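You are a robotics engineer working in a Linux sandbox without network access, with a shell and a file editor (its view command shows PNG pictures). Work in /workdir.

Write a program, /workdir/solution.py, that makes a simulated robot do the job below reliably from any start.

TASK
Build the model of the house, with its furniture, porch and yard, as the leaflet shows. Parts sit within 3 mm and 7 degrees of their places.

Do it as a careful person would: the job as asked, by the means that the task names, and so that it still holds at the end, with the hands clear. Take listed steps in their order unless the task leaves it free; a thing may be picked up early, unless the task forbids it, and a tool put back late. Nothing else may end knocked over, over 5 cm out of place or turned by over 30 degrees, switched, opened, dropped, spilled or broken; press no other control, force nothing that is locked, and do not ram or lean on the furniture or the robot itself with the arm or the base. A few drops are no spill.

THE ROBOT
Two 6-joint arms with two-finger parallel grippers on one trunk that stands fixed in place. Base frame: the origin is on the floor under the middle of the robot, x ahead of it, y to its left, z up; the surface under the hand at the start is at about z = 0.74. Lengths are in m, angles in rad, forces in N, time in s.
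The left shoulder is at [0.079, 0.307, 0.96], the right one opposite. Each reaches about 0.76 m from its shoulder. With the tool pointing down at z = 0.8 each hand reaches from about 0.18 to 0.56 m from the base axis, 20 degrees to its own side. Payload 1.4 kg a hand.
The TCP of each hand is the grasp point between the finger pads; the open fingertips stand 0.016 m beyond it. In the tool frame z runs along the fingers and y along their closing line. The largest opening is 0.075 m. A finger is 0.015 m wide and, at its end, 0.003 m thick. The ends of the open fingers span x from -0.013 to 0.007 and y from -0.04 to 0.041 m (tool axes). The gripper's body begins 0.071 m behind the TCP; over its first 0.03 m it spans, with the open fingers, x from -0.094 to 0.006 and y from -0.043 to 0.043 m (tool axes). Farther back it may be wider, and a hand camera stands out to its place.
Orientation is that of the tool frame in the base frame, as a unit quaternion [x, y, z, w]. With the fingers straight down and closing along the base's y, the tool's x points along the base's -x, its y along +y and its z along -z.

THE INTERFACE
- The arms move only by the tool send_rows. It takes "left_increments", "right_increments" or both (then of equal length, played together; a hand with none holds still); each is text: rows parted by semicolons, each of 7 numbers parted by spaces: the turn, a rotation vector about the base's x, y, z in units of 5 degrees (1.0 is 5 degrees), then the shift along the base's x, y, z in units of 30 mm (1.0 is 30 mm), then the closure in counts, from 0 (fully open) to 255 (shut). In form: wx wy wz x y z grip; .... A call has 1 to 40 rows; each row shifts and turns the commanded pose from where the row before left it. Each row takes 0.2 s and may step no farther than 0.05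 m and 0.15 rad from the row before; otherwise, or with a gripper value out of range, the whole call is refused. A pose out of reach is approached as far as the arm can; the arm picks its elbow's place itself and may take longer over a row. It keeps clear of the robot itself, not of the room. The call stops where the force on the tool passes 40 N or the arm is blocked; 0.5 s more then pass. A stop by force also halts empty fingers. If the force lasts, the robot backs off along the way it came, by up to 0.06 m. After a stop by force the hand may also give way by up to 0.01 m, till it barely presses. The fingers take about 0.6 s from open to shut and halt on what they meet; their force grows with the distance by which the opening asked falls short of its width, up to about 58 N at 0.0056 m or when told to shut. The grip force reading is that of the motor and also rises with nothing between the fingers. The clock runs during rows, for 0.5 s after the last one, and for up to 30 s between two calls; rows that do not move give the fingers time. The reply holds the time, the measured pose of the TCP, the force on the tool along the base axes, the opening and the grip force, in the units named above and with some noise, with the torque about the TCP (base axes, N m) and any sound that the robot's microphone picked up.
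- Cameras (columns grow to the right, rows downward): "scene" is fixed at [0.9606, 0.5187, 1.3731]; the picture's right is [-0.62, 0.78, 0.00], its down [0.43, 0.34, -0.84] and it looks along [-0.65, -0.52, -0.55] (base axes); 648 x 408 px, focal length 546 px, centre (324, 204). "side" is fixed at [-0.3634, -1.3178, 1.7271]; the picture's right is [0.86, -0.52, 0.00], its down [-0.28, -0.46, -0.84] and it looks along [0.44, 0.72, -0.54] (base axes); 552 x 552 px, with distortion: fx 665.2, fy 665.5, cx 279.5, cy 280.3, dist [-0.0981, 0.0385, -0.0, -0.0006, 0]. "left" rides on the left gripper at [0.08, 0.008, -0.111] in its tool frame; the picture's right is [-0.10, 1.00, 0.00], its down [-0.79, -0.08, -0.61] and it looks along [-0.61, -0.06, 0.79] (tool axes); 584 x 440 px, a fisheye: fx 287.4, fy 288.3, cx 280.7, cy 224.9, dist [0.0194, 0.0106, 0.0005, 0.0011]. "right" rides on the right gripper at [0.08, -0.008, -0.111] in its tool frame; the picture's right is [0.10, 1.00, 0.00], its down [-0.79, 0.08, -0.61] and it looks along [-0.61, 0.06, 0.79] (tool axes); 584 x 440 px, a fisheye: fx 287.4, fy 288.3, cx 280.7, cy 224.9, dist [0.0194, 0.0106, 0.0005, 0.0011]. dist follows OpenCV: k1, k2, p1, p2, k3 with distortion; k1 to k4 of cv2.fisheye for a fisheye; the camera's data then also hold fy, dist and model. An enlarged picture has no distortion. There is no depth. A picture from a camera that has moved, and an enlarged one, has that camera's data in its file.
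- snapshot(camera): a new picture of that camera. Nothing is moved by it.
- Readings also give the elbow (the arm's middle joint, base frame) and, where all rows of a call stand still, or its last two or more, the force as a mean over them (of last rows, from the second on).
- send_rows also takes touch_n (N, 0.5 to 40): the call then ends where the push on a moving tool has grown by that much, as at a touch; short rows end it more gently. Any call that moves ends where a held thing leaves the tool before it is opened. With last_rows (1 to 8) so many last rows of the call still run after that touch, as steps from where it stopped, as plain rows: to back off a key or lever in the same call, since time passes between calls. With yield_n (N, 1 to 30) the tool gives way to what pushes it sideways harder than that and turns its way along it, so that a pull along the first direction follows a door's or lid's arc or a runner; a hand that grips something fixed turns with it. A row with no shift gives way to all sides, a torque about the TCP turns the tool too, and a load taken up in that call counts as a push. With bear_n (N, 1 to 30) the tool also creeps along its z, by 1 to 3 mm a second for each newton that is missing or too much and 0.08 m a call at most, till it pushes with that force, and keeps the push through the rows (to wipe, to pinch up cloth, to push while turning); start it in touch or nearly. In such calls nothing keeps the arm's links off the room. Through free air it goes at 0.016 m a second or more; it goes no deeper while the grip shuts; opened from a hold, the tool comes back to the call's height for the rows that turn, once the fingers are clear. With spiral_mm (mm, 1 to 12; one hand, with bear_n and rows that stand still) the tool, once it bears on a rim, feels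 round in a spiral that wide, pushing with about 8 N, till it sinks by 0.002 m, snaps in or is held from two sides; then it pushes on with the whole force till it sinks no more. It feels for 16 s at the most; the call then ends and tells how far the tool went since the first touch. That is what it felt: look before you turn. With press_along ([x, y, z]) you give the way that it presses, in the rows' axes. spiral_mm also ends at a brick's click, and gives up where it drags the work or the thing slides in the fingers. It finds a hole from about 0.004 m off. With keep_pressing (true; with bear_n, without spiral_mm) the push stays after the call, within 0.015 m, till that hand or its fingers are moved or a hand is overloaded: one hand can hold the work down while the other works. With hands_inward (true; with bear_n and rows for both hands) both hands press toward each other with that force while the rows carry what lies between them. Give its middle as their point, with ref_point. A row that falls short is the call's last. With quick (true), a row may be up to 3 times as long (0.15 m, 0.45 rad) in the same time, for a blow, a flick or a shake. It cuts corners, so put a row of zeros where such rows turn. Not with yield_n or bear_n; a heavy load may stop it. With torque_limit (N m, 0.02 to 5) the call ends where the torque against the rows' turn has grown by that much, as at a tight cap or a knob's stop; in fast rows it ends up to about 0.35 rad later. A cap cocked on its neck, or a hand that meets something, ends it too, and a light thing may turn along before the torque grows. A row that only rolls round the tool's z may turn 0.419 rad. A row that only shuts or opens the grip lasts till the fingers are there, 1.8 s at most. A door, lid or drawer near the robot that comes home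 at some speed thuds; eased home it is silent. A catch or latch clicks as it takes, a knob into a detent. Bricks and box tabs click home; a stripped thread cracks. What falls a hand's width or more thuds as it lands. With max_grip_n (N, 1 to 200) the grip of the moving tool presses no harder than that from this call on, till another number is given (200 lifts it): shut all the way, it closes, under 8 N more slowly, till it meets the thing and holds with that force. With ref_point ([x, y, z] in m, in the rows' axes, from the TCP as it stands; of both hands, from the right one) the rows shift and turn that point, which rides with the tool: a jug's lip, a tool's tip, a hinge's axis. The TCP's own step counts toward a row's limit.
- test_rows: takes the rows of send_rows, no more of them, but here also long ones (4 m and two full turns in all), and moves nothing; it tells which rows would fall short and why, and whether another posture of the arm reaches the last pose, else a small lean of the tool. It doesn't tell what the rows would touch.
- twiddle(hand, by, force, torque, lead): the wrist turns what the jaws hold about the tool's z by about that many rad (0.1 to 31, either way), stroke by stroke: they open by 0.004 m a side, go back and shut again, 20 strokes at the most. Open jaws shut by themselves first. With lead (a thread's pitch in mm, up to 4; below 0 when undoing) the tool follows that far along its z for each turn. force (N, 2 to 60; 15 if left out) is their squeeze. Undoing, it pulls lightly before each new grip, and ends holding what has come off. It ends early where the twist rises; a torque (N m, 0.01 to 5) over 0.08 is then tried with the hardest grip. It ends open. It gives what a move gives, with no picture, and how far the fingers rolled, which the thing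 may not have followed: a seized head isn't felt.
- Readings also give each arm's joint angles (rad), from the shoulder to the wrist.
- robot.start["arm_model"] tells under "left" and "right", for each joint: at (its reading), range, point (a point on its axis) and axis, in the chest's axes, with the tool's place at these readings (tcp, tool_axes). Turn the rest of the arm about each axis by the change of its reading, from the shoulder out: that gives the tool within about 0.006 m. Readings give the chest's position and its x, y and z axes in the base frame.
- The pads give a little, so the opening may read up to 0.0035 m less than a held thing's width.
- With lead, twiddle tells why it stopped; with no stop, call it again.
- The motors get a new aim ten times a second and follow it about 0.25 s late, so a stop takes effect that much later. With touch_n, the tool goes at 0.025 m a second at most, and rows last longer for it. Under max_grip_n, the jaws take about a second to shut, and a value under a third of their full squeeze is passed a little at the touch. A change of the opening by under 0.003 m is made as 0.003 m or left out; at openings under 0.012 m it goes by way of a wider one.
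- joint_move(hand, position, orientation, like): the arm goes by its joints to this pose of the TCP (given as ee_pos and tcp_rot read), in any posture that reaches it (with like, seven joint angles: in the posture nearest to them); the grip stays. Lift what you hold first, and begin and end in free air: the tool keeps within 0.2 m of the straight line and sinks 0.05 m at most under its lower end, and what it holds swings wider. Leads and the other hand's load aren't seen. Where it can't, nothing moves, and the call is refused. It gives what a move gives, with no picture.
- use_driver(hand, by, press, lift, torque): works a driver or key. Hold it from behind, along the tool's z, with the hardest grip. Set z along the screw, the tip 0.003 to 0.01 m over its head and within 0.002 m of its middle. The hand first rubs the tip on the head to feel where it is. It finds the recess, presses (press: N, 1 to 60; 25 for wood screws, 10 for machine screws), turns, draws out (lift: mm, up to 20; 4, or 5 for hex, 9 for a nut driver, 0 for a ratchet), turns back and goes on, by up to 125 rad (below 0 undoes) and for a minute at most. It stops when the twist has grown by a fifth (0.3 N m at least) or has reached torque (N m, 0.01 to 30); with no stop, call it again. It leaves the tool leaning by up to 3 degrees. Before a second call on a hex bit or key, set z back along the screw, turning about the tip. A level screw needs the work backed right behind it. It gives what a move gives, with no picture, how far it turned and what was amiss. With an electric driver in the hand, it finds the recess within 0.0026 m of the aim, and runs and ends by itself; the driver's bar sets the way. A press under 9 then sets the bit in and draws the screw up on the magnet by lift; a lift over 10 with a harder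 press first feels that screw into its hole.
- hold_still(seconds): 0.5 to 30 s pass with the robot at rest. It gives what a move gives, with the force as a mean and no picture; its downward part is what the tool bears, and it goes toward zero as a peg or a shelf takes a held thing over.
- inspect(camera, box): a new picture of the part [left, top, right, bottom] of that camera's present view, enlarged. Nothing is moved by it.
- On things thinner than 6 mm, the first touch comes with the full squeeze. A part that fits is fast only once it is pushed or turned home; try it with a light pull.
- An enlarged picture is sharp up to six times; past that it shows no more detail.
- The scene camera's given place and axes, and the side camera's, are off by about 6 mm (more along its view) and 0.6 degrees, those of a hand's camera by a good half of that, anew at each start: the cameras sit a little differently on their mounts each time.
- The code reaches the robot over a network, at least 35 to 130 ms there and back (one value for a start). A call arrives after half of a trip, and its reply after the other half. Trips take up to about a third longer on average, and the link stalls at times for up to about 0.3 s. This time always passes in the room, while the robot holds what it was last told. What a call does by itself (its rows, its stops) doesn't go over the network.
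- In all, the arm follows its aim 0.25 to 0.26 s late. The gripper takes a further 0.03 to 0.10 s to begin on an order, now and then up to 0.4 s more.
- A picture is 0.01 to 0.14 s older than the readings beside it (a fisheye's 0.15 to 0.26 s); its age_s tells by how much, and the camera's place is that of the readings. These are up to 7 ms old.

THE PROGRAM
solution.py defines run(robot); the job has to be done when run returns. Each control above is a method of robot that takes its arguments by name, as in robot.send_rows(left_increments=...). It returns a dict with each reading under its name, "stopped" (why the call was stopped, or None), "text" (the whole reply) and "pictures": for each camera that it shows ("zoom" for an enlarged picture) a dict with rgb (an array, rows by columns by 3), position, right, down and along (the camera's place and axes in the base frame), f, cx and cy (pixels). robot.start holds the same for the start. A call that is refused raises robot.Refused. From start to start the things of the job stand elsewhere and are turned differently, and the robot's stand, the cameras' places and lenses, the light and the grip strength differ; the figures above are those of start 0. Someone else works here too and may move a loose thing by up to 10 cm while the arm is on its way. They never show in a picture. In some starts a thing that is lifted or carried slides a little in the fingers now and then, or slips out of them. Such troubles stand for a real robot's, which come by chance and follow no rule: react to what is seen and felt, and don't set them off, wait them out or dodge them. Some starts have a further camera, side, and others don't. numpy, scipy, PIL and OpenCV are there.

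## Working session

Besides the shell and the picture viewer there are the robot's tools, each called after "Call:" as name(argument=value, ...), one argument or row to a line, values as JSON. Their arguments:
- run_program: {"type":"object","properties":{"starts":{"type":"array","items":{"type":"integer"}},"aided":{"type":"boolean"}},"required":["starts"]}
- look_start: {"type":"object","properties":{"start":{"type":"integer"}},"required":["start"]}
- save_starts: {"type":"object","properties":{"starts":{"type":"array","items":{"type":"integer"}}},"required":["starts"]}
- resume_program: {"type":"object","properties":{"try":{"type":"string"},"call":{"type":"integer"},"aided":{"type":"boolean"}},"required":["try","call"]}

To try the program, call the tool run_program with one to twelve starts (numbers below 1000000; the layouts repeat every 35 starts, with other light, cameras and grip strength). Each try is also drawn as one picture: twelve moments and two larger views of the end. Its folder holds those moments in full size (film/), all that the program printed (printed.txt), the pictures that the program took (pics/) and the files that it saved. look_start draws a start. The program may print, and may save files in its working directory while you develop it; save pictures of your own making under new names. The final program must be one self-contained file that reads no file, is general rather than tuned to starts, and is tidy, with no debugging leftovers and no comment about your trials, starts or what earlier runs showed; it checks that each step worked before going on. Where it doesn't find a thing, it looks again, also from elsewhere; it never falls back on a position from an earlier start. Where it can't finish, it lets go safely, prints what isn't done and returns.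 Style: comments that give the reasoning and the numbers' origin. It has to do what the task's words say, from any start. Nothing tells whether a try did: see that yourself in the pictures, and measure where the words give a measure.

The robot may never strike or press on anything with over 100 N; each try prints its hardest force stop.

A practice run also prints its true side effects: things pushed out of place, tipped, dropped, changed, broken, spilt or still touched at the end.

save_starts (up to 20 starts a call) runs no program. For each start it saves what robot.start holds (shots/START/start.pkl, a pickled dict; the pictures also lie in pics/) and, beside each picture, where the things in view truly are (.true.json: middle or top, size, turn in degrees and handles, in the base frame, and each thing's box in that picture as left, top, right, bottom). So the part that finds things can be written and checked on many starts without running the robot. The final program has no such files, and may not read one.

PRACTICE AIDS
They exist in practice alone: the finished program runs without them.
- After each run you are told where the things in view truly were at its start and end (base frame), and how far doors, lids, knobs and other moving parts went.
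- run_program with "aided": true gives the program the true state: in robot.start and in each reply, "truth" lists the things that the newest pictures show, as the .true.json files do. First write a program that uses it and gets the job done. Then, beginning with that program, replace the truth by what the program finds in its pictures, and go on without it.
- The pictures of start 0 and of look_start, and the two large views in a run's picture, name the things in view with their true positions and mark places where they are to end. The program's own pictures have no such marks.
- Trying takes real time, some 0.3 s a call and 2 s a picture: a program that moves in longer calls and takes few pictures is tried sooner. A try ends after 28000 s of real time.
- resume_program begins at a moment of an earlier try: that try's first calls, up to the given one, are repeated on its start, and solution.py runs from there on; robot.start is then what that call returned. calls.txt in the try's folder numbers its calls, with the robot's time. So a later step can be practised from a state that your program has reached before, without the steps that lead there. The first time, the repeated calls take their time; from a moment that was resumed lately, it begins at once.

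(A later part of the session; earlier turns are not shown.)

```bash
cd /workdir/dev; cat c_fit.py d_arm.py
```

```text
# ----------------------------------------------------------------------------------------------
# Measuring: the edges of known shapes are fitted to the pictures. Cameras and things are
# adjusted together, so what counts (a part against its hole) doesn't rest on the arm's readings.
# ----------------------------------------------------------------------------------------------

class View:
    """A picture, with the Body that stands for its camera (x right, y down, z along)."""

    def __init__(self, picture, camera):
        self.camera = camera
        self.rgb = np.asarray(picture['rgb'])
        self.image = cv2.GaussianBlur(self.rgb.astype(np.float32), (0, 0), 0.8)
        self.size = np.array(self.rgb.shape[1::-1])
        self.f = np.array([picture['f'], picture.get('fy', picture['f'])], float)
        self.centre = np.array([picture['cx'], picture['cy']], float) - 0.5
        self.lens, self.dist = picture.get('model'), picture.get('dist')
        self.blockers = []

    def pixels(self, rays):
        """Directions in the camera's axes to pixels."""
        xy, z = rays[..., :2], rays[..., 2:]
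        if self.lens == 'fisheye':
            r = np.maximum(np.linalg.norm(xy, axis=-1, keepdims=True), 1e-12)
            a = np.arctan2(r, z)
            xy = xy / r * a * np.polyval([*self.dist[::-1], 1], a * a)
        else:
            xy = xy / np.maximum(z, 1e-6)
            if self.lens:
                k1, k2, p1, p2, k3 = self.dist
                x, y = xy[..., :1], xy[..., 1:]
                r2 = np.minimum(x * x + y * y, 1.0)
                xy = xy * (1 + r2 * (k1 + r2 * (k2 + r2 * k3))) + np.concatenate(
                    [2 * p1 * x * y + p2 * (r2 + 2 * x * x), p1 * (r2 + 2 * y * y) + 2 * p2 * x * y], -1)
        return xy * self.f + self.centre

    def project(self, points):
        return self.pixels(apply(inv(self.camera.T), points))

    def rays(self, pixels):
        """Pixels to unit directions in the base frame."""
        xy = (np.asarray(pixels, float) - self.centre) / self.f
        if self.lens == 'fisheye':
            r = np.maximum(np.linalg.norm(xy, axis=-1, keepdims=True), 1e-12)
            a = r
            for _ in range(5):
                a = r / np.polyval([*self.dist[::-1], 1], a * a)
            local = np.concatenate([xy / r * np.sin(a), np.cos(a)], -1)
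        else:
            local = np.concatenate([xy, np.ones_like(xy[..., :1])], -1)
            for _ in range(4 if self.lens else 0):
                local[..., :2] += (pixels - self.pixels(local)) / self.f
        return unit(local) @ self.camera.T[:3, :3].T

    def on_plane(self, pixels, height):
        rays, eye = self.rays(pixels), self.camera.T[:3, 3]
        return eye + rays * (height - eye[2]) / np.minimum(rays[..., 2:], -1e-3)

    def inside(self, pixels, margin=2):
        ok = np.all((pixels >= margin) & (pixels <= self.size - 1 - margin), axis=-1)
        if self.lens == 'fisheye':  # its corners are black beyond about 315 px
            ok &= np.linalg.norm(pixels - self.centre, axis=-1) < 305
        return ok

    def sample(self, pixels):
        flat = pixels.reshape(len(pixels), -1, 2).astype(np.float32)
        colours = cv2.remap(self.image, flat, None, cv2.INTER_LINEAR, borderMode=cv2.BORDER_REPLICATE)
        return colours.reshape(*pixels.shape[:-1], 3)

    def hidden(self, points, others):
        """Which of these points the other bodies or the robot's own hands cover."""
        eye = self.camera.T[:3, 3]
        covered = np.zeros(len(points), bool)
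        limit = 1 - 0.3 * MM / np.linalg.norm(points - eye, axis=1)
        riding = [Body(shape, holder.T @ T) for shape, holder, T in self.blockers]
        for other in [*others, *riding]:
            covered |= other.cast(eye, points - eye)[0] < limit
        return covered


def visible_edges(view, body, others, spacing=6, margin=2):
    """The edge points of a body that this view should show: place and direction in the body's frame."""
    eye = apply(inv(body.T), view.camera.T[:3, 3])
    pixel = max(np.linalg.norm(eye - body.shape.middle), 0.08) / view.f[0]
    points, along, n1, n2, painted = body.shape.edge_samples(max(spacing * pixel, 0.5 * MM))
    sight = unit(eye - points)
    c1, c2 = (n1 * sight).sum(1), (n2 * sight).sum(1)
    crease = (np.minimum(c1, c2) > 0) & ((n1 * n2).sum(1) < 0.8)
    ok = np.where(painted, c1 > 0.15, (c1 * c2 < 0) | crease) & (np.abs((along * sight).sum(1)) < 0.97)
    ok[ok] = view.inside(view.project(apply(body.T, points[ok])), margin)
    if ok.any():
        ok[ok] = ~view.hidden(apply(body.T, points[ok]), [body] + [o for o in others if o is not body])
    return points[ok], along[ok]


class Matches:
    """For each visible edge point of a body, the strongest steps of colour found across it."""

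    def __init__(self, view, body, others, reach, spacing=6):
        self.view, self.body = view, body
        self.points, along = visible_edges(view, body, others, spacing)
        self.count = len(self.points)
        if not self.count:
            return
        T = inv(view.camera.T) @ body.T
        ray = unit(apply(T, self.points))
        self.across = unit(np.cross(ray, along @ T[:3, :3].T))
        # Pixels per radian across the edge, so that all below is in pixels for any lens.
        at = view.pixels(ray)
        tangent = unit(view.pixels(ray + 1e-4 * np.cross(self.across, ray)) - at)
        normal = np.c_[-tangent[:, 1], tangent[:, 0]]
        self.scale = ((view.pixels(ray + 1e-4 * self.across) - at) * normal).sum(1) / 1e-4
        offsets = np.arange(-np.ceil(reach) - 2, np.ceil(reach) + 3)
        grid = (at[:, None, None] + offsets[:, None, None] * normal[:, None, None]
                + np.array([-2, 0, 2])[:, None] * tangent[:, None, None])
        profile = view.sample(grid).mean(2)
        # Steps in dark places count for more, as they do for the eye.
        gain = 1 / np.sqrt((profile[:, 1:-1].mean(2) + 40) / 160)
        step = np.linalg.norm(profile[:, 2:] - profile[:, :-2], axis=2) / 2 * gain
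        left, mid, right = step[:, :-2], step[:, 1:-1], step[:, 2:]
        peak = np.where((mid > left) & (mid >= right), mid, 0)
        best = np.argsort(-peak, axis=1)[:, :4]
        left, mid, right, peak = (np.take_along_axis(v, best, 1) for v in (left, mid, right, peak))
        self.offsets = offsets[2:-2][best] + 0.5 * (left - right) / np.minimum(left - 2 * mid + right, -1e-6)
        self.strength = peak ** 2 / (peak ** 2 + 8.0 ** 2) * (peak / (peak.max(1, keepdims=True) + 1e-6)) ** 0.5

    def terms(self, blur):
        """Each point's distance from its likely step (px), its weight, and its derivatives."""
        camera = self.view.camera.T
        world = apply(self.body.T, self.points)
        sight = world - camera[:3, 3]
        normal = self.across @ camera[:3, :3].T * (self.scale / np.linalg.norm(sight, axis=1))[:, None]
        gap = (sight * normal).sum(1)[:, None] - self.offsets
        share = self.strength * np.exp(-0.5 * (gap / blur) ** 2)
        total = share.sum(1)
        residual = (share * gap).sum(1) / (total + 1e-9)
        by_body = np.c_[np.cross(world - self.body.T[:3, 3], normal), normal]
        by_camera = -np.c_[np.cross(sight, normal), normal]
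        return residual, total / (total + 0.15), by_body, by_camera

    def support(self, blur=1.5):
        """The share of the edge points that have a clear step right on them."""
        return float(self.terms(blur)[1].mean()) if self.count else 0.0


def spread(turn_deg, shift_mm):
    """The covariance of a pose from its standard deviations, one for all axes or three."""
    return np.diag(np.r_[np.broadcast_to(turn_deg, 3) * DEG, np.broadcast_to(shift_mm, 3) * MM] ** 2)


class Prior:
    """The belief that body stands at T in the frame of anchor (or of the robot), give or take."""

    def __init__(self, body, T, covariance, anchor=None):
        self.body, self.T, self.anchor = body, T.copy(), anchor
        self.root = np.linalg.inv(np.linalg.cholesky(covariance))

    def terms(self):
        frame = self.anchor.T if self.anchor else np.eye(4)
        root = self.root @ np.kron(np.eye(2), frame[:3, :3].T)
        by_anchor = -np.eye(6)
        by_anchor[3:, :3] = skew(self.body.T[:3, 3] - frame[:3, 3])
        return root @ difference(self.body.T, frame @ self.T), root, root @ by_anchor


def adjust(matches, priors, blurs):
    """Gauss-Newton over all bodies that have a prior. Returns their covariance, in that order."""
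    free = list(dict.fromkeys(p.body for p in priors))
    slot = {body: slice(6 * i, 6 * i + 6) for i, body in enumerate(free)}
    for blur in blurs:
        H, g = np.zeros((6 * len(free),) * 2), np.zeros(6 * len(free))
        blocks = []
        for m in matches:
            residual, weight, by_body, by_camera = m.terms(blur)
            # Neighbouring points share their errors, so many of them count as no more than 60.
            w = np.sqrt(weight * min(1, 60 / m.count)) / max(0.5 * blur, 0.5)
            blocks.append((residual * w, [(m.body, by_body * w[:, None]), (m.view.camera, by_camera * w[:, None])]))
        for p in priors:
            residual, by_body, by_anchor = p.terms()
            blocks.append((residual, [(p.body, by_body), (p.anchor, by_anchor)]))
        for residual, parts in blocks:
            parts = [(slot[body], J) for body, J in parts if body in slot]
            for i, J in parts:
                g[i] += J.T @ residual
                for k, K in parts:
                    H[i, k] += J.T @ K
        step = -np.linalg.solve(H, g)
        for body in free:
            body.T = nudged(body.T, step[slot[body]])
    covariance = np.linalg.inv(H)
    return {body: covariance[slot[body], slot[body]] for body in free}


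def fit(pairs, others, priors, reaches=(10, 5, 3), spacing=6):
    """Fit the (view, body) pairs, searching ever nearer. Returns the last matches and covariances."""
    for reach in reaches:
        matches = [Matches(view, body, others, reach, spacing) for view, body in pairs]
        blurs = np.geomspace(max(reach / 2, 1.5), max(reach / 5, 1.0), 5)
        covariance = adjust([m for m in matches if m.count], priors, blurs)
    return matches, covariance


# ----------------------------------------------------------------------------------------------
# The arms. Link lengths are those of robot.start["arm_model"]; the locked third joint is left out.
# ----------------------------------------------------------------------------------------------

SIDES = {'left': 1, 'right': -1}
DOWN = np.diag([-1.0, 1.0, -1.0])       # the tool pointing straight down
WRIST = np.array([-0.044, 0, -0.1663])  # where the last two axes meet, in the tool's frame
# The joints' ranges less 0.08 rad, since the controller cuts rows short 0.04 rad before the ends.
# The elbow also keeps 0.3 rad from straight (0.24), where the arm gets weak and unsteady.
LOWEST = np.array([-1.4, -1.45, 0.55, -1.45, 0.3, -1.98])
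HIGHEST = np.array([1.9, 1.98, 2.85, 1.45, 2.84, 1.98])


def link_frames(side, q, stretch=(0, 0, 0)):
    """The frames of the six joints and of the tool."""
    steps = (((0, 0, -side * q[0]), (0.06, 0.3 * side, 0.96)),
             ((0, q[1], 0), (0.02, stretch[0], 0)),
             ((0, q[2] - np.pi / 2, 0), (0, 0, 0.264 + stretch[1])),
             ((0, q[3] - np.pi / 2, 0), (0.245 + stretch[2], 0, 0.06)),
             ((side * (q[4] - np.pi / 2), 0, 0), (0, 0, -0.074)),
             ((0, 0, side * q[5]), (0, 0, 0)))
    frames = [pose(turn(steps[0][0]), steps[0][1])]
    for rotation, shift in steps[1:]:
        frames.append(frames[-1] @ pose(turn(rotation), shift))
    return frames + [frames[-1] @ pose(DOWN, -DOWN @ WRIST)]


def joints_for(side, T):
    """Joint angles for a tool pose. Out of reach, the elbow's angle comes out below its range."""
    x, y, z = apply(T, WRIST) - (0.06, 0.3 * side, 0.96)
    azimuth = np.arctan2(y, x)
    M = turn((0, 0, -azimuth)) @ T[:3, :3] @ DOWN
    pitch, swing, roll = np.arctan2(M[0, 2], M[2, 2]), -np.arcsin(np.clip(M[1, 2], -1, 1)), np.arctan2(M[1, 0], M[1, 1])
    r, z = np.hypot(x, y) - 0.02 + 0.074 * np.sin(pitch), z + 0.074 * np.cos(pitch)
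    upper, fore = 0.264, np.hypot(0.245, 0.06)
    bend = np.arccos(np.clip((r * r + z * z - upper ** 2 - fore ** 2) / (2 * upper * fore), -1, 1))
    shoulder = np.arctan2(r, z) - np.arctan2(fore * np.sin(bend), upper + fore * np.cos(bend))
    elbow = bend + np.arctan2(0.06, 0.245)
    return np.array([-side * azimuth, shoulder, elbow, pitch + np.pi - shoulder - elbow,
                     side * swing + np.pi / 2, side * roll])


def slack(q):
    """How far (rad) the nearest joint is from the end of its range; negative beyond it."""
    return min((q - LOWEST).min(), (HIGHEST - q).min())


def camera_pose(picture):
    u, _, v = np.linalg.svd(np.c_[picture['right'], picture['down'], picture['along']])
    return pose(u @ v, picture['position'])


class Calibration:
    """Where a hand's camera truly is for given joint readings: a Kalman filter fed by the pictures.

    The unknowns: the stand of the arm, the joints' zeros, their sag under the arm's weight, their
    play, three link lengths, the camera's mount, and a drift that is forgotten as the joints move.
    """
    STAND, ZERO, SAG, PLAY, LINKS, MOUNT, DRIFT = (slice(a, b) for a, b in itertools.pairwise((0, 6, 12, 18, 24, 27, 33, 39)))
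    WANDER = 0.08 * DEG
    NOISE = spread(0.03, 0.12)

    def __init__(self, side, mount):
        self.side, self.mount = side, mount
        self.state = np.zeros(39)
        self.covariance = np.diag(np.r_[
            np.r_[1.2, 1.2, 2] * DEG, np.r_[25, 25, 8] * MM, np.full(6, 2.0) * DEG,
            np.r_[0, 0.1, 0.15, 0.8, 0.8, 0] * DEG, np.full(6, 0.08) * DEG, np.full(3, 1.5) * MM,
            np.full(3, 0.5) * DEG, np.full(3, 3.5) * MM, np.full(6, self.WANDER)] ** 2)
        self.q, self.play = None, np.zeros(6)

    def follow(self, q):
        """Take note of a new reading."""
        if self.q is not None:
            self.play = np.clip(self.play + (q - self.q) / (0.12 * DEG), -1, 1)
            keep = np.ones(39)
            keep[self.DRIFT] = np.exp(-np.abs(q - self.q) / 0.05 - np.linalg.norm(q - self.q) / 0.5 - 0.02)
            self.state *= keep
            self.covariance = self.covariance * np.outer(keep, keep) + np.diag((1 - keep ** 2) * self.WANDER ** 2)
        self.q = q

    def weights(self, q):
        """The torque (N m) of the links' weight at each joint, with guessed masses: only its course matters."""
        frames = link_frames(self.side, q)
        masses = ((1.0, (0, 0, 0.13)), (1.0, (0.12, 0, 0.05)), (0.45, (0, 0, -0.05)), (0.4, (0, 0, -0.02)), (0.7, (0, 0, -0.08)))
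        loads = [(mass, apply(frame, at)) for (mass, at), frame in zip(masses, frames[1:6])]
        torques = np.zeros(6)
        for j in range(1, 5):
            axis = frames[j][:3, 1] if j < 4 else frames[j][:3, 0] * self.side
            arm = sum(mass * (at - frames[j][:3, 3]) for mass, at in loads[j - 1:])
            torques[j] = 9.81 * (arm[0] * axis[1] - arm[1] * axis[0])
        return torques

    def camera(self, q, state=None, torques=None):
        s = self.state if state is None else state
        torques = self.weights(q) if torques is None else torques
        true = q + s[self.ZERO] + s[self.SAG] * torques + s[self.PLAY] * self.play + s[self.DRIFT]
        shoulder = pose(None, (0.06, 0.3 * self.side, 0.96))
        tool = nudged(shoulder, s[self.STAND]) @ inv(shoulder) @ link_frames(self.side, true, s[self.LINKS])[-1]
        return tool @ self.mount @ nudged(np.eye(4), s[self.MOUNT])

    def predict(self):
        """The camera's pose now, its covariance, and its derivatives by the unknowns."""
        torques = self.weights(self.q)
        T = self.camera(self.q, None, torques)
        J = np.array([difference(self.camera(self.q, self.state + d, torques), T) for d in np.eye(39) * 1e-5]).T / 1e-5
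        return T, J @ self.covariance @ J.T + self.NOISE, J

    def learn(self, seen, covariance):
        """Take over the pose and covariance that a fit made of the prediction."""
        T, expected, J = self.predict()
        gain = self.covariance @ J.T @ np.linalg.inv(expected)
        self.state += gain @ difference(seen, T)
        self.covariance -= gain @ (expected - covariance) @ gain.T
        self.covariance = (self.covariance + self.covariance.T) / 2
```

```bash
cd /workdir/dev; cat x_exp.py tools.py h.py e5.py t18.py
```

```text
import pickle
class X:
    """experiment helper with calibration against the base"""
    def __init__(s,robot,base):
        s.r=robot; s.base=base; s.log=[]; s.g={h:0 for h in SIDES}; s.cal={}; s.cmd={}; s.read={}
        for h in SIDES:
            T=pose(Rotation.from_quat(robot.start[h+'_tcp_rot']).as_matrix(),robot.start[h+'_ee_pos'])
            s.cmd[h]=T; s.cal[h]=Calibration(SIDES[h],inv(T)@camera_pose(robot.start['pictures'][h]))
        s.note(robot.start)
    def note(s,r,h=None,tag=''):
        s.last={k:v for k,v in r.items() if k!='pictures'}
        for k in SIDES:
            s.read[k]=pose(Rotation.from_quat(r[k+'_tcp_rot']).as_matrix(),r[k+'_ee_pos']); s.cal[k].follow(joints_for(SIDES[k],s.read[k]))
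        if h:
            d=difference(s.read[h],s.cmd[h]); s.log.append(dict(kind='move',h=h,cmd=s.cmd[h].copy(),tag=tag,r=s.last))
            if tag: print(tag,h,'t',r['t'],'err',(d[3:]/MM).round(1),(d[:3]/DEG).round(1),'F',r[h+'_ft_force'],'op',r[h+'_opening'],r[h+'_grip_force'],r['stopped'],[l for l in r['text'].split('\n') if 'reach' in l or 'sound' in l or 'hear' in l])
            if r['stopped'] or np.linalg.norm(d[3:])>8*MM or np.linalg.norm(d[:3])>3*DEG: s.cmd[h]=s.read[h].copy(); print('resync',h)
    def tool(s,h,q=None): c=s.cal[h]; return c.camera(c.q if q is None else q)@inv(getattr(c,'true_mount',c.mount))
    def reading(s,h,T):
        R=T.copy()
        for _ in range(4): R=R@inv(s.tool(h,joints_for(SIDES[h],R)))@T
        return R
    def go(s,h,T,g=None,line=False,tag='',step=0.035,**k):
        if g is not None: s.g[h]=g
        sd=SIDES[h]; R=s.reading(h,T); q0,q1=joints_for(sd,s.cmd[h]),joints_for(sd,R)
        if slack(q1)<-0.03: print('UNREACHABLE',tag,q1); return None
        d=difference(R,s.cmd[h]); n=int(max(1,np.ceil(np.linalg.norm(d[3:])/step),np.ceil(np.abs(q1-q0).sum()/0.13)))
        P=[nudged(s.cmd[h],d*(i+1)/n) if line else link_frames(sd,q0+(q1-q0)*(i+1)/n)[-1] for i in range(n)]
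        while P:
            rows=[]
            for Q in P[:38]:
                d=difference(Q,s.cmd[h]); s.cmd[h]=Q; rows.append(' '.join('%.5f'%v for v in [*(d[:3]/DEG/5),*(d[3:]/.03)])+' %d'%s.g[h])
            P=P[38:]
            if not P and not k: rows+=['0 0 0 0 0 0 %d'%s.g[h]]*3
            r=s.r.send_rows(**{h+'_increments':';'.join(rows)},**k); s.note(r,h,tag)
        return r
    def pic(s,c,at=None,size=None,tag='',learn=True):
        cam=Body(None,np.eye(4))
        if c in SIDES: T,C,_=s.cal[c].predict(); cam.T=T
        else: cam.T=camera_pose(s.r.start['pictures'][c])
        box=None
        if at is not None:
            v=View(s.r.start['pictures'][c],cam); u=v.project(np.array(at)); w=max(size/np.linalg.norm(np.array(at)-cam.T[:3,3])*v.f[0],v.size[0]/6.5)
            lo=np.clip(u-w/2,0,v.size-w); box=[int(a) for a in (*lo,*(lo+w))]
        r=s.r.snapshot(camera=c) if box is None else s.r.inspect(camera=c,box=box)
        p=list(r['pictures'].values())[0]; sup=None
        if box is None and learn and c in SIDES:
            v=View(p,cam); sd=np.sqrt(np.diag(C))[:3].max()/DEG
            m,cv=fit([(v,s.base)],[],[Prior(cam,T,C)],(30,20,10,5,3) if sd>0.5 else (10,5,3)); sup=(m[0].count,round(m[0].support(),2))
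            print('  pic',c,tag,sup,(difference(cam.T,T)/np.r_[[DEG]*3,[MM]*3]).round(2))
            if m[0].count>80 and m[0].support()>.55: s.cal[c].learn(cam.T,cv[cam])
        s.log.append(dict(kind='pic',cam=c,box=box,p=p,tag=tag,r=s.last,truth=r.get('truth'),T={h:s.cal[h].predict()[:2] for h in SIDES},mount={h:getattr(s.cal[h],'true_mount',s.cal[h].mount) for h in SIDES})); return p
    def look(s,h,P,dist,az,el,tag='',roll=0):
        R=rot('z',az)@rot('y',-(90-el-18))@DOWN
        d=rot('z',az)@np.array([np.cos(el*DEG),0,-np.sin(el*DEG)]); R=turn(d*roll*DEG)@R
        return s.go(h,pose(R,np.array(P)-d*dist-R@s.cal[h].mount[:3,3]),tag=tag)
    def calibrate(s):
        c=s.base.T[:3,3]
        for h,specs in (('right',[(0.28,20,70),(0.25,80,60),(0.25,-10,70),(0.25,40,40),(0.3,60,45)]),('left',[(0.28,-45,60),(0.25,-85,60),(0.25,-10,55),(0.25,-50,40),(0.34,-70,40)])):
            for sp in specs:
                if s.look(h,c,*sp): s.pic(h,tag='cal')
            s.go(h,down((0.28,0.33*SIDES[h],0.96),0,10))
    def fingers(s,h):
        s.cal[h].true_mount=pickle.load(open('/workdir/dev/mount1.pkl','rb'))[h]
    def save(s): pickle.dump(s.log,open('log.pkl','wb'))
def down(p,yaw=0,pitch=0,roll=0): return pose(rot('z',yaw)@rot('y',-pitch)@rot('x',roll)@DOWN,p)
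import pickle,json,glob,sys
np.set_printoptions(precision=3,suppress=True,linewidth=160)
def campose(p):
    R=np.c_[p['right'],p['down'],p['along']]; u,_,v=np.linalg.svd(R); return pose(u@v,p['position'])
def draw(view,bodies,others=None,scale=2,crop=None,col=(255,0,255),sp=3):
    im=cv2.resize(view.rgb,None,fx=scale,fy=scale,interpolation=cv2.INTER_CUBIC)
    for b in bodies:
        P,_=visible_edges(view,b,bodies if others is None else others,sp)
        for u in (view.project(apply(b.T,P))+.5)*scale-.5: cv2.circle(im,tuple(np.round(u*16).astype(int)),12,col,-1,cv2.LINE_AA,4)
    if crop is not None: im=im[int(crop[1]*scale):int(crop[3]*scale),int(crop[0]*scale):int(crop[2]*scale)]
    return im
def show(ims,cols=3,name='a'):
    h=max(i.shape[0] for i in ims); w=max(i.shape[1] for i in ims); rows=-(-len(ims)//cols)
    o=np.zeros((h*rows,w*min(cols,len(ims)),3),np.uint8)
    for k,i in enumerate(ims): o[k//cols*h:k//cols*h+i.shape[0],k%cols*w:k%cols*w+i.shape[1]]=i
    cv2.imwrite(f'/workdir/v/{name}.png',o[...,::-1])
def pics(run):
    L=pickle.load(open(glob.glob(f'/workdir/runs/{run:03d}_*/log.pkl')[0],'rb')); return [e for e in L if e['kind']=='pic']
def d6(d): return np.r_[d[:3]/DEG,d[3:]/MM].round(2)
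def ortho(view,T,ur,vr,S=6,grid=10,gain=1.0):
    """picture of the plane z=0 of frame T; u = x right, v = y up; mm"""
    u=np.arange(ur[0],ur[1],1/S); v=np.arange(vr[1],vr[0],-1/S); U,V=np.meshgrid(u,v)
    px=view.project(apply(T,np.stack([U,V,0*U],-1)*MM)).astype(np.float32)
    im=cv2.remap(view.rgb,px,None,cv2.INTER_CUBIC); im=(255*(im/255.)**(1/gain)).astype(np.uint8); o=im.copy()
    for a in range(-300,300,grid):
        if ur[0]<=a<ur[1]: x=int(round((a-ur[0])*S)); cv2.line(o,(x,0),(x,o.shape[0]),(0,255,255),1); cv2.putText(im,str(a),(x+2,12),0,.4,(255,255,0),1); cv2.putText(o,str(a),(x+2,12),0,.4,(255,255,0),1)
        if vr[0]<a<=vr[1]: y=int(round((vr[1]-a)*S)); cv2.line(o,(0,y),(o.shape[1],y),(0,255,255),1); cv2.putText(im,str(a),(2,y-2),0,.4,(255,255,0),1); cv2.putText(o,str(a),(2,y-2),0,.4,(255,255,0),1)
    return cv2.addWeighted(im,.7,o,.3,0)
def vw(e):
    return View(e['p'],Body(None,e['T'][e['cam']][0].copy() if e['cam'] in e['T'] else camera_pose(e['p'])))
def frame(u,v,o=(0,0,0)): return pose(np.c_[u,v,np.cross(u,v)],np.array(o)*MM)
def edge_shift(shape,P,A):
    a,b=shape.edges[:,0],shape.edges[:,1]; d=b-a; L2=(d*d).sum(1)
    t=np.clip(((P[:,None]-a)*d).sum(2)/L2,0,1); D=a+t[...,None]*d-P[:,None]
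    c=np.linalg.norm(D,axis=2)+(np.abs(A@unit(d).T)<.98)*1.0
    k=c.argmin(1); D=D[np.arange(len(P)),k]; D[c.min(1)>.3*MM]=0; return D
def pfit(build,params,free,items,priors,others=(),reaches=(12,8,5,3,3),psd=2.0,select=None):
    """items: (view, body, key); build(params,key)->Shape; fits params (mm) with poses"""
    p0=dict(params); fb=list(dict.fromkeys(p.body for p in priors)); slot={b:slice(6*i,6*i+6) for i,b in enumerate(fb)}; n=6*len(fb); N=n+len(free)
    keys=set(k for _,_,k in items if k is not None)
    for reach in reaches:
        S={k:build(params,k) for k in keys}; SP={k:[build({**params,f:params[f]+.05},k) for f in free] for k in keys}
        M=[]
        for v,b,k in items:
            if k is not None: b.shape=S[k]
        for v,b,k in items:
            m=Matches(v,b,others(v,b) if callable(others) else others,reach,4)
            if m.count:
                if select is not None and k is not None: m.strength=m.strength*select(m.points)[:,None]
                A=visible_edges(v,b,others(v,b) if callable(others) else others,4)[1]
                m.D=np.stack([edge_shift(s,m.points,A)/.05 for s in SP[k]],2) if k is not None and free else np.zeros((m.count,3,len(free))); M.append(m)
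        for blur in np.geomspace(max(reach/2,1.5),max(reach/5,1),5):
            H=np.zeros((N,N)); g=np.zeros(N)
            for m in M:
                r,w,Jb,Jc=m.terms(blur); w=np.sqrt(w*min(1,150/m.count))/max(.5*blur,.5); J=np.zeros((m.count,N))
                if m.body in slot: J[:,slot[m.body]]+=Jb
                if m.view.camera in slot: J[:,slot[m.view.camera]]+=Jc
                J[:,n:]=np.einsum('ij,ijk->ik',Jb[:,3:]@m.body.T[:3,:3],m.D); J*=w[:,None]; H+=J.T@J; g+=J.T@(r*w)
            for p in priors:
                r,Jb,Ja=p.terms(); J=np.zeros((6,N)); J[:,slot[p.body]]+=Jb
                if p.anchor in slot: J[:,slot[p.anchor]]+=Ja
                H+=J.T@J; g+=J.T@r
            for i,f in enumerate(free): H[n+i,n+i]+=1/psd**2; g[n+i]+=(params[f]-p0[f])/psd**2
            st=-np.linalg.solve(H,g)
            for b in fb: b.T=nudged(b.T,st[slot[b]])
            for i,f in enumerate(free): params[f]+=st[n+i]
            for m in M: m.points=m.points+m.D@st[n:]
    for v,b,k in items:
        if k is not None: b.shape=build(params,k)
    sd=np.sqrt(np.diag(np.linalg.inv(H)))[n:]
    print(' '.join('%s=%.2f(%.1f)'%(f,params[f],s) for f,s in zip(free,sd))); print('support',[round(m.support(),2) for m in M])
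    return params
def tri(obs):
    A=np.zeros((3,3)); b=np.zeros(3)
    for v,u in obs:
        r=v.rays(np.array(u,float)); M=np.eye(3)-np.outer(r,r); A+=M; b+=M@v.camera.T[:3,3]
    p=np.linalg.solve(A,b); return (p/MM).round(1),[round(float(np.linalg.norm(v.project(p)-u)),1) for v,u in obs]
def plot(series,w=700,h=230,scale=None):
    im=np.full((h,w,3),255,np.uint8); lo=min(np.min(s) for s in series); hi=max(np.max(s) for s in series)
    for s,col in zip(series,[(255,0,0),(0,0,255),(0,160,0),(200,120,0),(150,0,150),(0,150,150)]):
        cv2.polylines(im,[np.c_[np.arange(len(s))*(w-20)/len(s)+10,h-10-(np.array(s)-lo)/(hi-lo+1e-9)*(h-20)].astype(np.int32)],False,col,1,cv2.LINE_AA)
    cv2.putText(im,'%.1f..%.1f'%(lo,hi),(2,12),0,.45,(0,0,0)); return im
def qread(r,h):
    sd=SIDES[h]; T=pose(Rotation.from_quat(r[h+'_tcp_rot']).as_matrix(),r[h+'_ee_pos']); return qfuse(sd,T,np.delete(r[h+'_joint angles'],2))
def qfuse(sd,T,q):
    F=link_frames(sd,q)[-1]; J=np.array([difference(link_frames(sd,q+d)[-1],F) for d in np.eye(6)*1e-5]).T/1e-5; w=1/np.r_[[.6e-3]*3,[.06e-3]*3]
    return q+np.linalg.lstsq(np.vstack([J*w[:,None],np.eye(6)/.3e-3]),np.r_[difference(T,F)*w,np.zeros(6)],rcond=None)[0]
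for f in ['a_geom','b_parts','c_fit','d_arm','tools']: exec(open('/workdir/dev/'+f+'.py').read())
def run(robot):
    x=X(robot,Body(base_shape(),pose(rot('z',-90),(0.345,-0.05,0.771))))
    x.calibrate(); x.fingers('right'); x.fingers('left')
    def show(h,name,p,yaw,op,size,low):
        o='left' if h=='right' else 'right'; sd=SIDES[h]
        G=down(p,yaw); g=int(255*(1-op/75))
        x.go(h,raised(G,0.94-p[2]),g=g); x.go(h,raised(G,0.07)); x.pic(h,tag=name+'_pre'); x.pic(h,p,size,tag=name+'_prez')
        x.go(h,raised(G,0.004),line=True,step=0.015); x.go(h,G,line=True,tag=name+' at')
        x.go(h,G,g=255,line=True,max_grip_n=25,tag=name+' shut')
        x.go(h,raised(G,0.02),line=True,step=0.005,tag=name+' pull'); x.go(h,raised(G,0.94-p[2]),line=True)
        P=np.array((0.34,0.07*sd,0.93))
        x.go(h,down(P,-45*sd)); x.look(o,P-(0,0,low),0.27,88*sd,6)
        for k,T in enumerate([down(P,0),down(P,-90*sd),pose(rot('x',-55*sd)@rot('z',-60*sd)@DOWN,P+(0,0.02*sd,0.0)),pose(rot('x',-55*sd)@rot('z',-100*sd)@DOWN,P+(0,0.02*sd,0.0))]):
            if x.go(h,T) is None: continue
            c=apply(x.tool(h),(0,0,low))
            if k==0: x.pic(h,c,size*1.1,tag=name+'_own')
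            x.pic(o,c,size,tag=name+'_%d'%k)
        x.go(o,down((0.28,-0.33*sd,0.96),0,10))
        x.go(h,raised(G,0.94-p[2])); x.go(h,raised(G,0.025),line=True); x.go(h,raised(G,0.001),line=True,step=0.004,tag=name+' back')
        x.go(h,raised(G,0.001),g=g,line=True); x.go(h,raised(G,0.96-p[2]),line=True); x.save()
    show('left','table',(0.239,0.363,0.779),-50,50,0.07,0.014)
    x.go('left',down((0.28,0.33,0.96),0,10))
    show('right','floor',(0.235,-0.301,0.808),90,55,0.21,0.04)
    # platform pictures
    for P,az,el in (((0.15,-0.1,0.85),130,35),((0.15,-0.35,0.85),-120,30)):
        if x.look('right',P,0.3,az,el): x.pic('right',tag='plat')
    x.go('right',down((0.28,-0.33,0.96),0,10))
    for az in (-70,-110):
        if x.look('right',(0.21,-0.44,0.79),0.2,az,45): x.pic('right',(0.21,-0.44,0.79),0.08,tag='sign')
    x.go('right',down((0.28,-0.33,0.96),0,10))
    # friction: small steps
    x.go('right',down((0.37,-0.06,0.86),20),g=0); T0=x.cmd['right'].copy(); out=[]
    def step(d,n=1):
        x.cmd['right']=shifted(x.cmd['right'],np.array(d)*MM)
        r=robot.send_rows(right_increments='0 0 0 %.5f %.5f %.5f 0'%tuple(np.array(d)/30)+';0 0 0 0 0 0 0'*n); x.note(r)
        out.append((x.cmd['right'].copy(),x.read['right'].copy(),r['right_ft_force'],r['right_joint angles']))
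    for ax in range(3):
        for k in [1]*10+[-1]*16+[1]*6: step(np.eye(3)[ax]*0.5*k)
    pickle.dump(out,open('steps.pkl','wb')); print(x.last)
    # self-collision
    def rows(Ts):
        o=[]; c=x.cmd['right']
        for T in Ts: d=difference(T,c); c=T; o.append(' '.join('%.5f'%v for v in [*(d[:3]/DEG/5),*(d[3:]/.03)])+' 0')
        return ';'.join(o)
    res=[]
    for y in (-0.45,-0.3,-0.15):
        for z in (0.77,0.82,0.87,0.95):
            for yaw in (0,90,-90):
                Ts=[down((0.33,y,z),yaw)]+[down((xx,y,z),yaw) for xx in np.arange(0.30,0.12,-0.01)]
                r=robot.test_rows(right_increments=rows(Ts)); res.append((y,z,yaw,r['text']))
    print({k:v for k,v in r.items() if k!='pictures'}); pickle.dump(res,open('probe.pkl','wb')); x.save()
exec(open('h.py').read())
def truth(s):
    D={}
    for f in glob.glob(f'/workdir/shots/{s}/pics/*.true.json'):
        for t in json.load(open(f))['things']: D[(t['name'],tuple(t['centre']))]=t
    return list(D.values())
if __name__=='__main__':
  ims=[]
  for s in map(int,sys.argv[1:]):
    st=pickle.load(open(f'/workdir/shots/{s}/start.pkl','rb')); t=[t for t in truth(s) if 'doorway' in t['name']][0]; off=np.array(t['centre'])-(0.245,0.2,0.788)
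    p=st['pictures']['side' if 'side' in st['pictures'] else 'scene']; v=View(p,Body(None,camera_pose(p)))
    T=pose(rot('z',-90),(0.4+off[0],off[1],0.745)); u=np.arange(-700,700,2.2); w=np.arange(450,-350,-2.2); U,W=np.meshgrid(u,w)
    im=cv2.remap(v.rgb,v.project(apply(T,np.stack([U,W,0*U],-1)*MM)).astype(np.float32),None,cv2.INTER_LINEAR)
    for a in range(-600,700,100): cv2.line(im,(int((a+700)/2.2),0),(int((a+700)/2.2),400),(0,255,255),1); cv2.putText(im,str(-a),(int((a+700)/2.2),10),0,.35,(255,255,0))
    for a in range(-300,450,100): cv2.line(im,(0,int((450-a)/2.2)),(700,int((450-a)/2.2)),(0,255,255),1); cv2.putText(im,str(a+400),(0,int((450-a)/2.2)),0,.35,(255,255,0))
    cv2.putText(im,f'{s} {(off*1000).round()[:2]}',(400,355),0,.6,(255,255,255),2); ims.append(im)
  show(ims,3)
```

```bash
cd /workdir; ls start0/pics shots/0/pics v runs; cat dev/t14.py; python3 -c "
import json
d=json.load(open('/workdir/shots/0/pics/000_scene.true.json'))
print(d.keys())
for t in d['things']: print(t)
"
```

```text
runs:
003_start9
004_start0
005_start0
006_start1
007_start1
008_start1
009_start1
010_start1

shots/0/pics:
000_left.json
000_left.png
000_left.true.json
000_right.json
000_right.png
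000_right.true.json
000_scene.json
000_scene.png
000_scene.true.json
000_side.json
000_side.png
000_side.true.json

start0/pics:
000_left.json
000_left.png
000_right.json
000_right.png
000_scene.json
000_scene.png
000_side.json
000_side.png

v:
a.png
b.png
base_rect.png
mos.png
mos2.png
exec(open('h.py').read())
E=pics(9); M=pickle.load(open('mount1.pkl','rb'))
def held(name,h,T,ks=('own','0','1','2','3')):
    b=Body(None,T); items=[]; pri=[Prior(b,T,spread(3,3))]
    for k in ks:
        e=[e for e in E if e['tag']==name+'_'+k]
        if not e: continue
        e=e[0]; tool=e['T'][h][0]@inv(M[h]); cam=Body(None,inv(tool)@e['T'][e['cam']][0])
        if k!='own': pri.append(Prior(cam,cam.T,spread(.15,1.0)))
        items.append((View(e['p'],cam),b,0))
    return b,items,pri,[Body(Shape(finger_solids(e['r'][h+'_opening']/MM)),np.eye(4))]
def peg(x,y,d,c=1,top=0,at=(0,0)): return Solid(rectangle(x,y,top,at)+rectangle(x,y,-d+c,at)+rectangle(x-2*c,y-2*c,-d,at))
def lathe(rings,n=24): return Solid(sum((circle(d,z,n=n) for d,z in rings),[]))
def run(name,h,T,build,P,fixed=(),pre=(30,20,12),psd=2,ks=('own','0','1','2','3')):
    b,items,pri,oth=held(name,h,T,ks); print(name)
    import io,contextlib
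    with contextlib.redirect_stdout(io.StringIO()): pfit(build,P,[],items,pri,oth,reaches=pre)
    pfit(build,P,[k for k in P if k not in fixed],items,pri,oth,reaches=(12,8,6,4,3),psd=psd); print(d6(difference(b.T,T)))
    return [cv2.resize(draw(v,[b],[b]+oth,scale=1),None,fx=.6,fy=.6,interpolation=cv2.INTER_AREA) for v,_,_ in items]
def at(z,yaw=0): return pose(DOWN@rot('z',yaw),(0,0,z*MM))
if __name__=='__main__':
  ims=[]
  # origin: seat plane
  def sofa(p,k): return Shape([peg(p['px'],p['py'],p['pd'],p['c']),box(p['L'],p['W'],(0,p['h1'])),box(p['Lb'],(p['W']/2-p['tb'],p['W']/2),(p['h1'],p['H']))]+[box(sorted((s*p['L']/2,s*(p['L']/2-p['ta']))),(-p['W']/2,p['W']/2-p['tb']),(p['h1'],p['h2'])) for s in(-1,1)])
  ims+=run('sofa','left',at(20.5),sofa,dict(px=44,py=18,pd=7.5,c=1,L=50,W=24,h1=11,Lb=50,tb=6,H=22,ta=5,h2=17))
  def bed(p,k): return Shape([peg(p['px'],p['py'],p['pd'],p['c']),box(p['W'],p['L'],(0,p['h1'])),box(p['Wb'],(p['y0'],p['y1']),(p['z0'],p['H'])),box(p['wp'],(p['p0'],p['p1']),(p['h1'],p['hp']))])
  ims+=run('bed','left',at(20,90),bed,dict(px=24,py=42,pd=7.5,c=1,L=46,W=28,h1=11,Wb=28,y0=22.5,y1=26,z0=0,H=22,wp=16,p0=10,p1=19,hp=15))
  def porch(p,k): return Shape([box(p['L'],p['W'],(0,p['h'])),Solid(rectangle(p['L'],p['W'],p['h'])+[(0,s*p['W']/2,p['H']) for s in (-1,1)])],sum((outline(rectangle(p['r'],p['r'],0,(s*p['x'],p['y'])),-UP) for s in (-1,1)),[]))
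  ims+=run('porch','left',at(23),porch,dict(L=58,W=30,h=13,H=25,r=12.5,x=19,y=0))
  def win(x,z,w,h): return sum((outline([(x+a*w/2,s*3,z+b*h/2) for a,b in ((-1,-1),(1,-1),(1,1),(-1,1))],(0,s,0)) for s in (-1,1)),[])
  def wall(p,k): return Shape([peg(p['px'],p['py'],p['pd'],p['c']),box(p['L'],6,(0,p['H']))],sum((win(x*p['x'],p['z'],p['w'],p['h']) for x in XS),[]))
  XS=(-1,1); ims+=run('sbrick','left',at(57),wall,dict(px=60,py=6,pd=8,c=1,L=96,H=62,x=22,z=31,w=23,h=33))
  show(ims,5)
dict_keys(['time_s', 'things'])
{'name': 'model lawn base', 'centre': [0.345, -0.031, 0.76], 'size': [0.26, 0.2, 0.022], 'yaw': -94.0, 'tilt': 0, 'foot_top_z': [0.749, 0.771], 'box': [210, 186, 381, 297]}
{'name': 'brick doorway wall', 'centre': [0.245, 0.2, 0.788], 'size': [0.15, 0.006, 0.07], 'yaw': -90.0, 'tilt': 0, 'foot_top_z': [0.753, 0.823], 'box': [395, 212, 475, 274]}
{'name': 'long brick wall', 'centre': [0.335, 0.2, 0.788], 'size': [0.15, 0.006, 0.07], 'yaw': -90.0, 'tilt': 0, 'foot_top_z': [0.753, 0.823], 'box': [366, 236, 449, 303]}
{'name': 'short brick wall', 'centre': [0.44, 0.135, 0.788], 'size': [0.096, 0.006, 0.07], 'yaw': 0.0, 'tilt': 0, 'foot_top_z': [0.753, 0.823], 'box': [314, 255, 355, 318]}
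{'name': 'short brick wall', 'centre': [0.44, 0.225, 0.788], 'size': [0.096, 0.006, 0.07], 'yaw': 0.0, 'tilt': 0, 'foot_top_z': [0.753, 0.823], 'box': [362, 278, 403, 345]}
{'name': 'long blue wall', 'centre': [0.2, 0.2, 0.788], 'size': [0.15, 0.006, 0.07], 'yaw': -90.0, 'tilt': 0, 'foot_top_z': [0.753, 0.823], 'box': [407, 201, 486, 261]}
{'name': 'long blue wall', 'centre': [0.29, 0.2, 0.788], 'size': [0.15, 0.006, 0.07], 'yaw': -90.0, 'tilt': 0, 'foot_top_z': [0.753, 0.823], 'box': [381, 224, 462, 288]}
{'name': 'short blue wall', 'centre': [0.44, 0.18, 0.788], 'size': [0.096, 0.006, 0.07], 'yaw': 0.0, 'tilt': 0, 'foot_top_z': [0.753, 0.823], 'box': [338, 266, 378, 331]}
{'name': 'short blue wall', 'centre': [0.44, 0.27, 0.788], 'size': [0.096, 0.006, 0.07], 'yaw': 0.0, 'tilt': 0, 'foot_top_z': [0.753, 0.823], 'box': [388, 290, 429, 360]}
{'name': 'tiny dining table', 'centre': [0.215, 0.335, 0.764], 'size': [0.026, 0.05, 0.03], 'yaw': -90.0, 'tilt': 0, 'foot_top_z': [0.749, 0.778], 'box': [496, 260, 524, 293]}
{'name': 'tiny sofa', 'centre': [0.314, 0.432, 0.755], 'size': [0.05, 0.024, 0.03], 'yaw': 177.0, 'tilt': 0, 'foot_top_z': [0.74, 0.769], 'box': [530, 324, 560, 361]}
{'name': 'tiny bed', 'centre': [0.295, 0.365, 0.764], 'size': [0.028, 0.049, 0.03], 'yaw': 99.0, 'tilt': 0, 'foot_top_z': [0.749, 0.778], 'box': [494, 293, 522, 329]}
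{'name': 'porch column', 'centre': [0.47, -0.44, 0.785], 'size': [0.01, 0.01, 0.064], 'yaw': -90.0, 'tilt': 0, 'foot_top_z': [0.753, 0.817], 'box': [102, 167, 115, 193]}
{'name': 'porch column', 'centre': [0.26, -0.44, 0.785], 'size': [0.01, 0.01, 0.064], 'yaw': -90.0, 'tilt': 0, 'foot_top_z': [0.753, 0.817], 'box': [182, 132, 191, 156]}
{'name': 'porch roof', 'centre': [0.432, 0.313, 0.761], 'size': [0.058, 0.03, 0.025], 'yaw': -170.0, 'tilt': 0, 'foot_top_z': [0.749, 0.774], 'box': [418, 333, 451, 373]}
{'name': 'model tree', 'centre': [0.315, -0.44, 0.786], 'size': [0.026, 0.026, 0.066], 'yaw': -90.0, 'tilt': 0, 'foot_top_z': [0.753, 0.819], 'box': [162, 140, 175, 164]}
```

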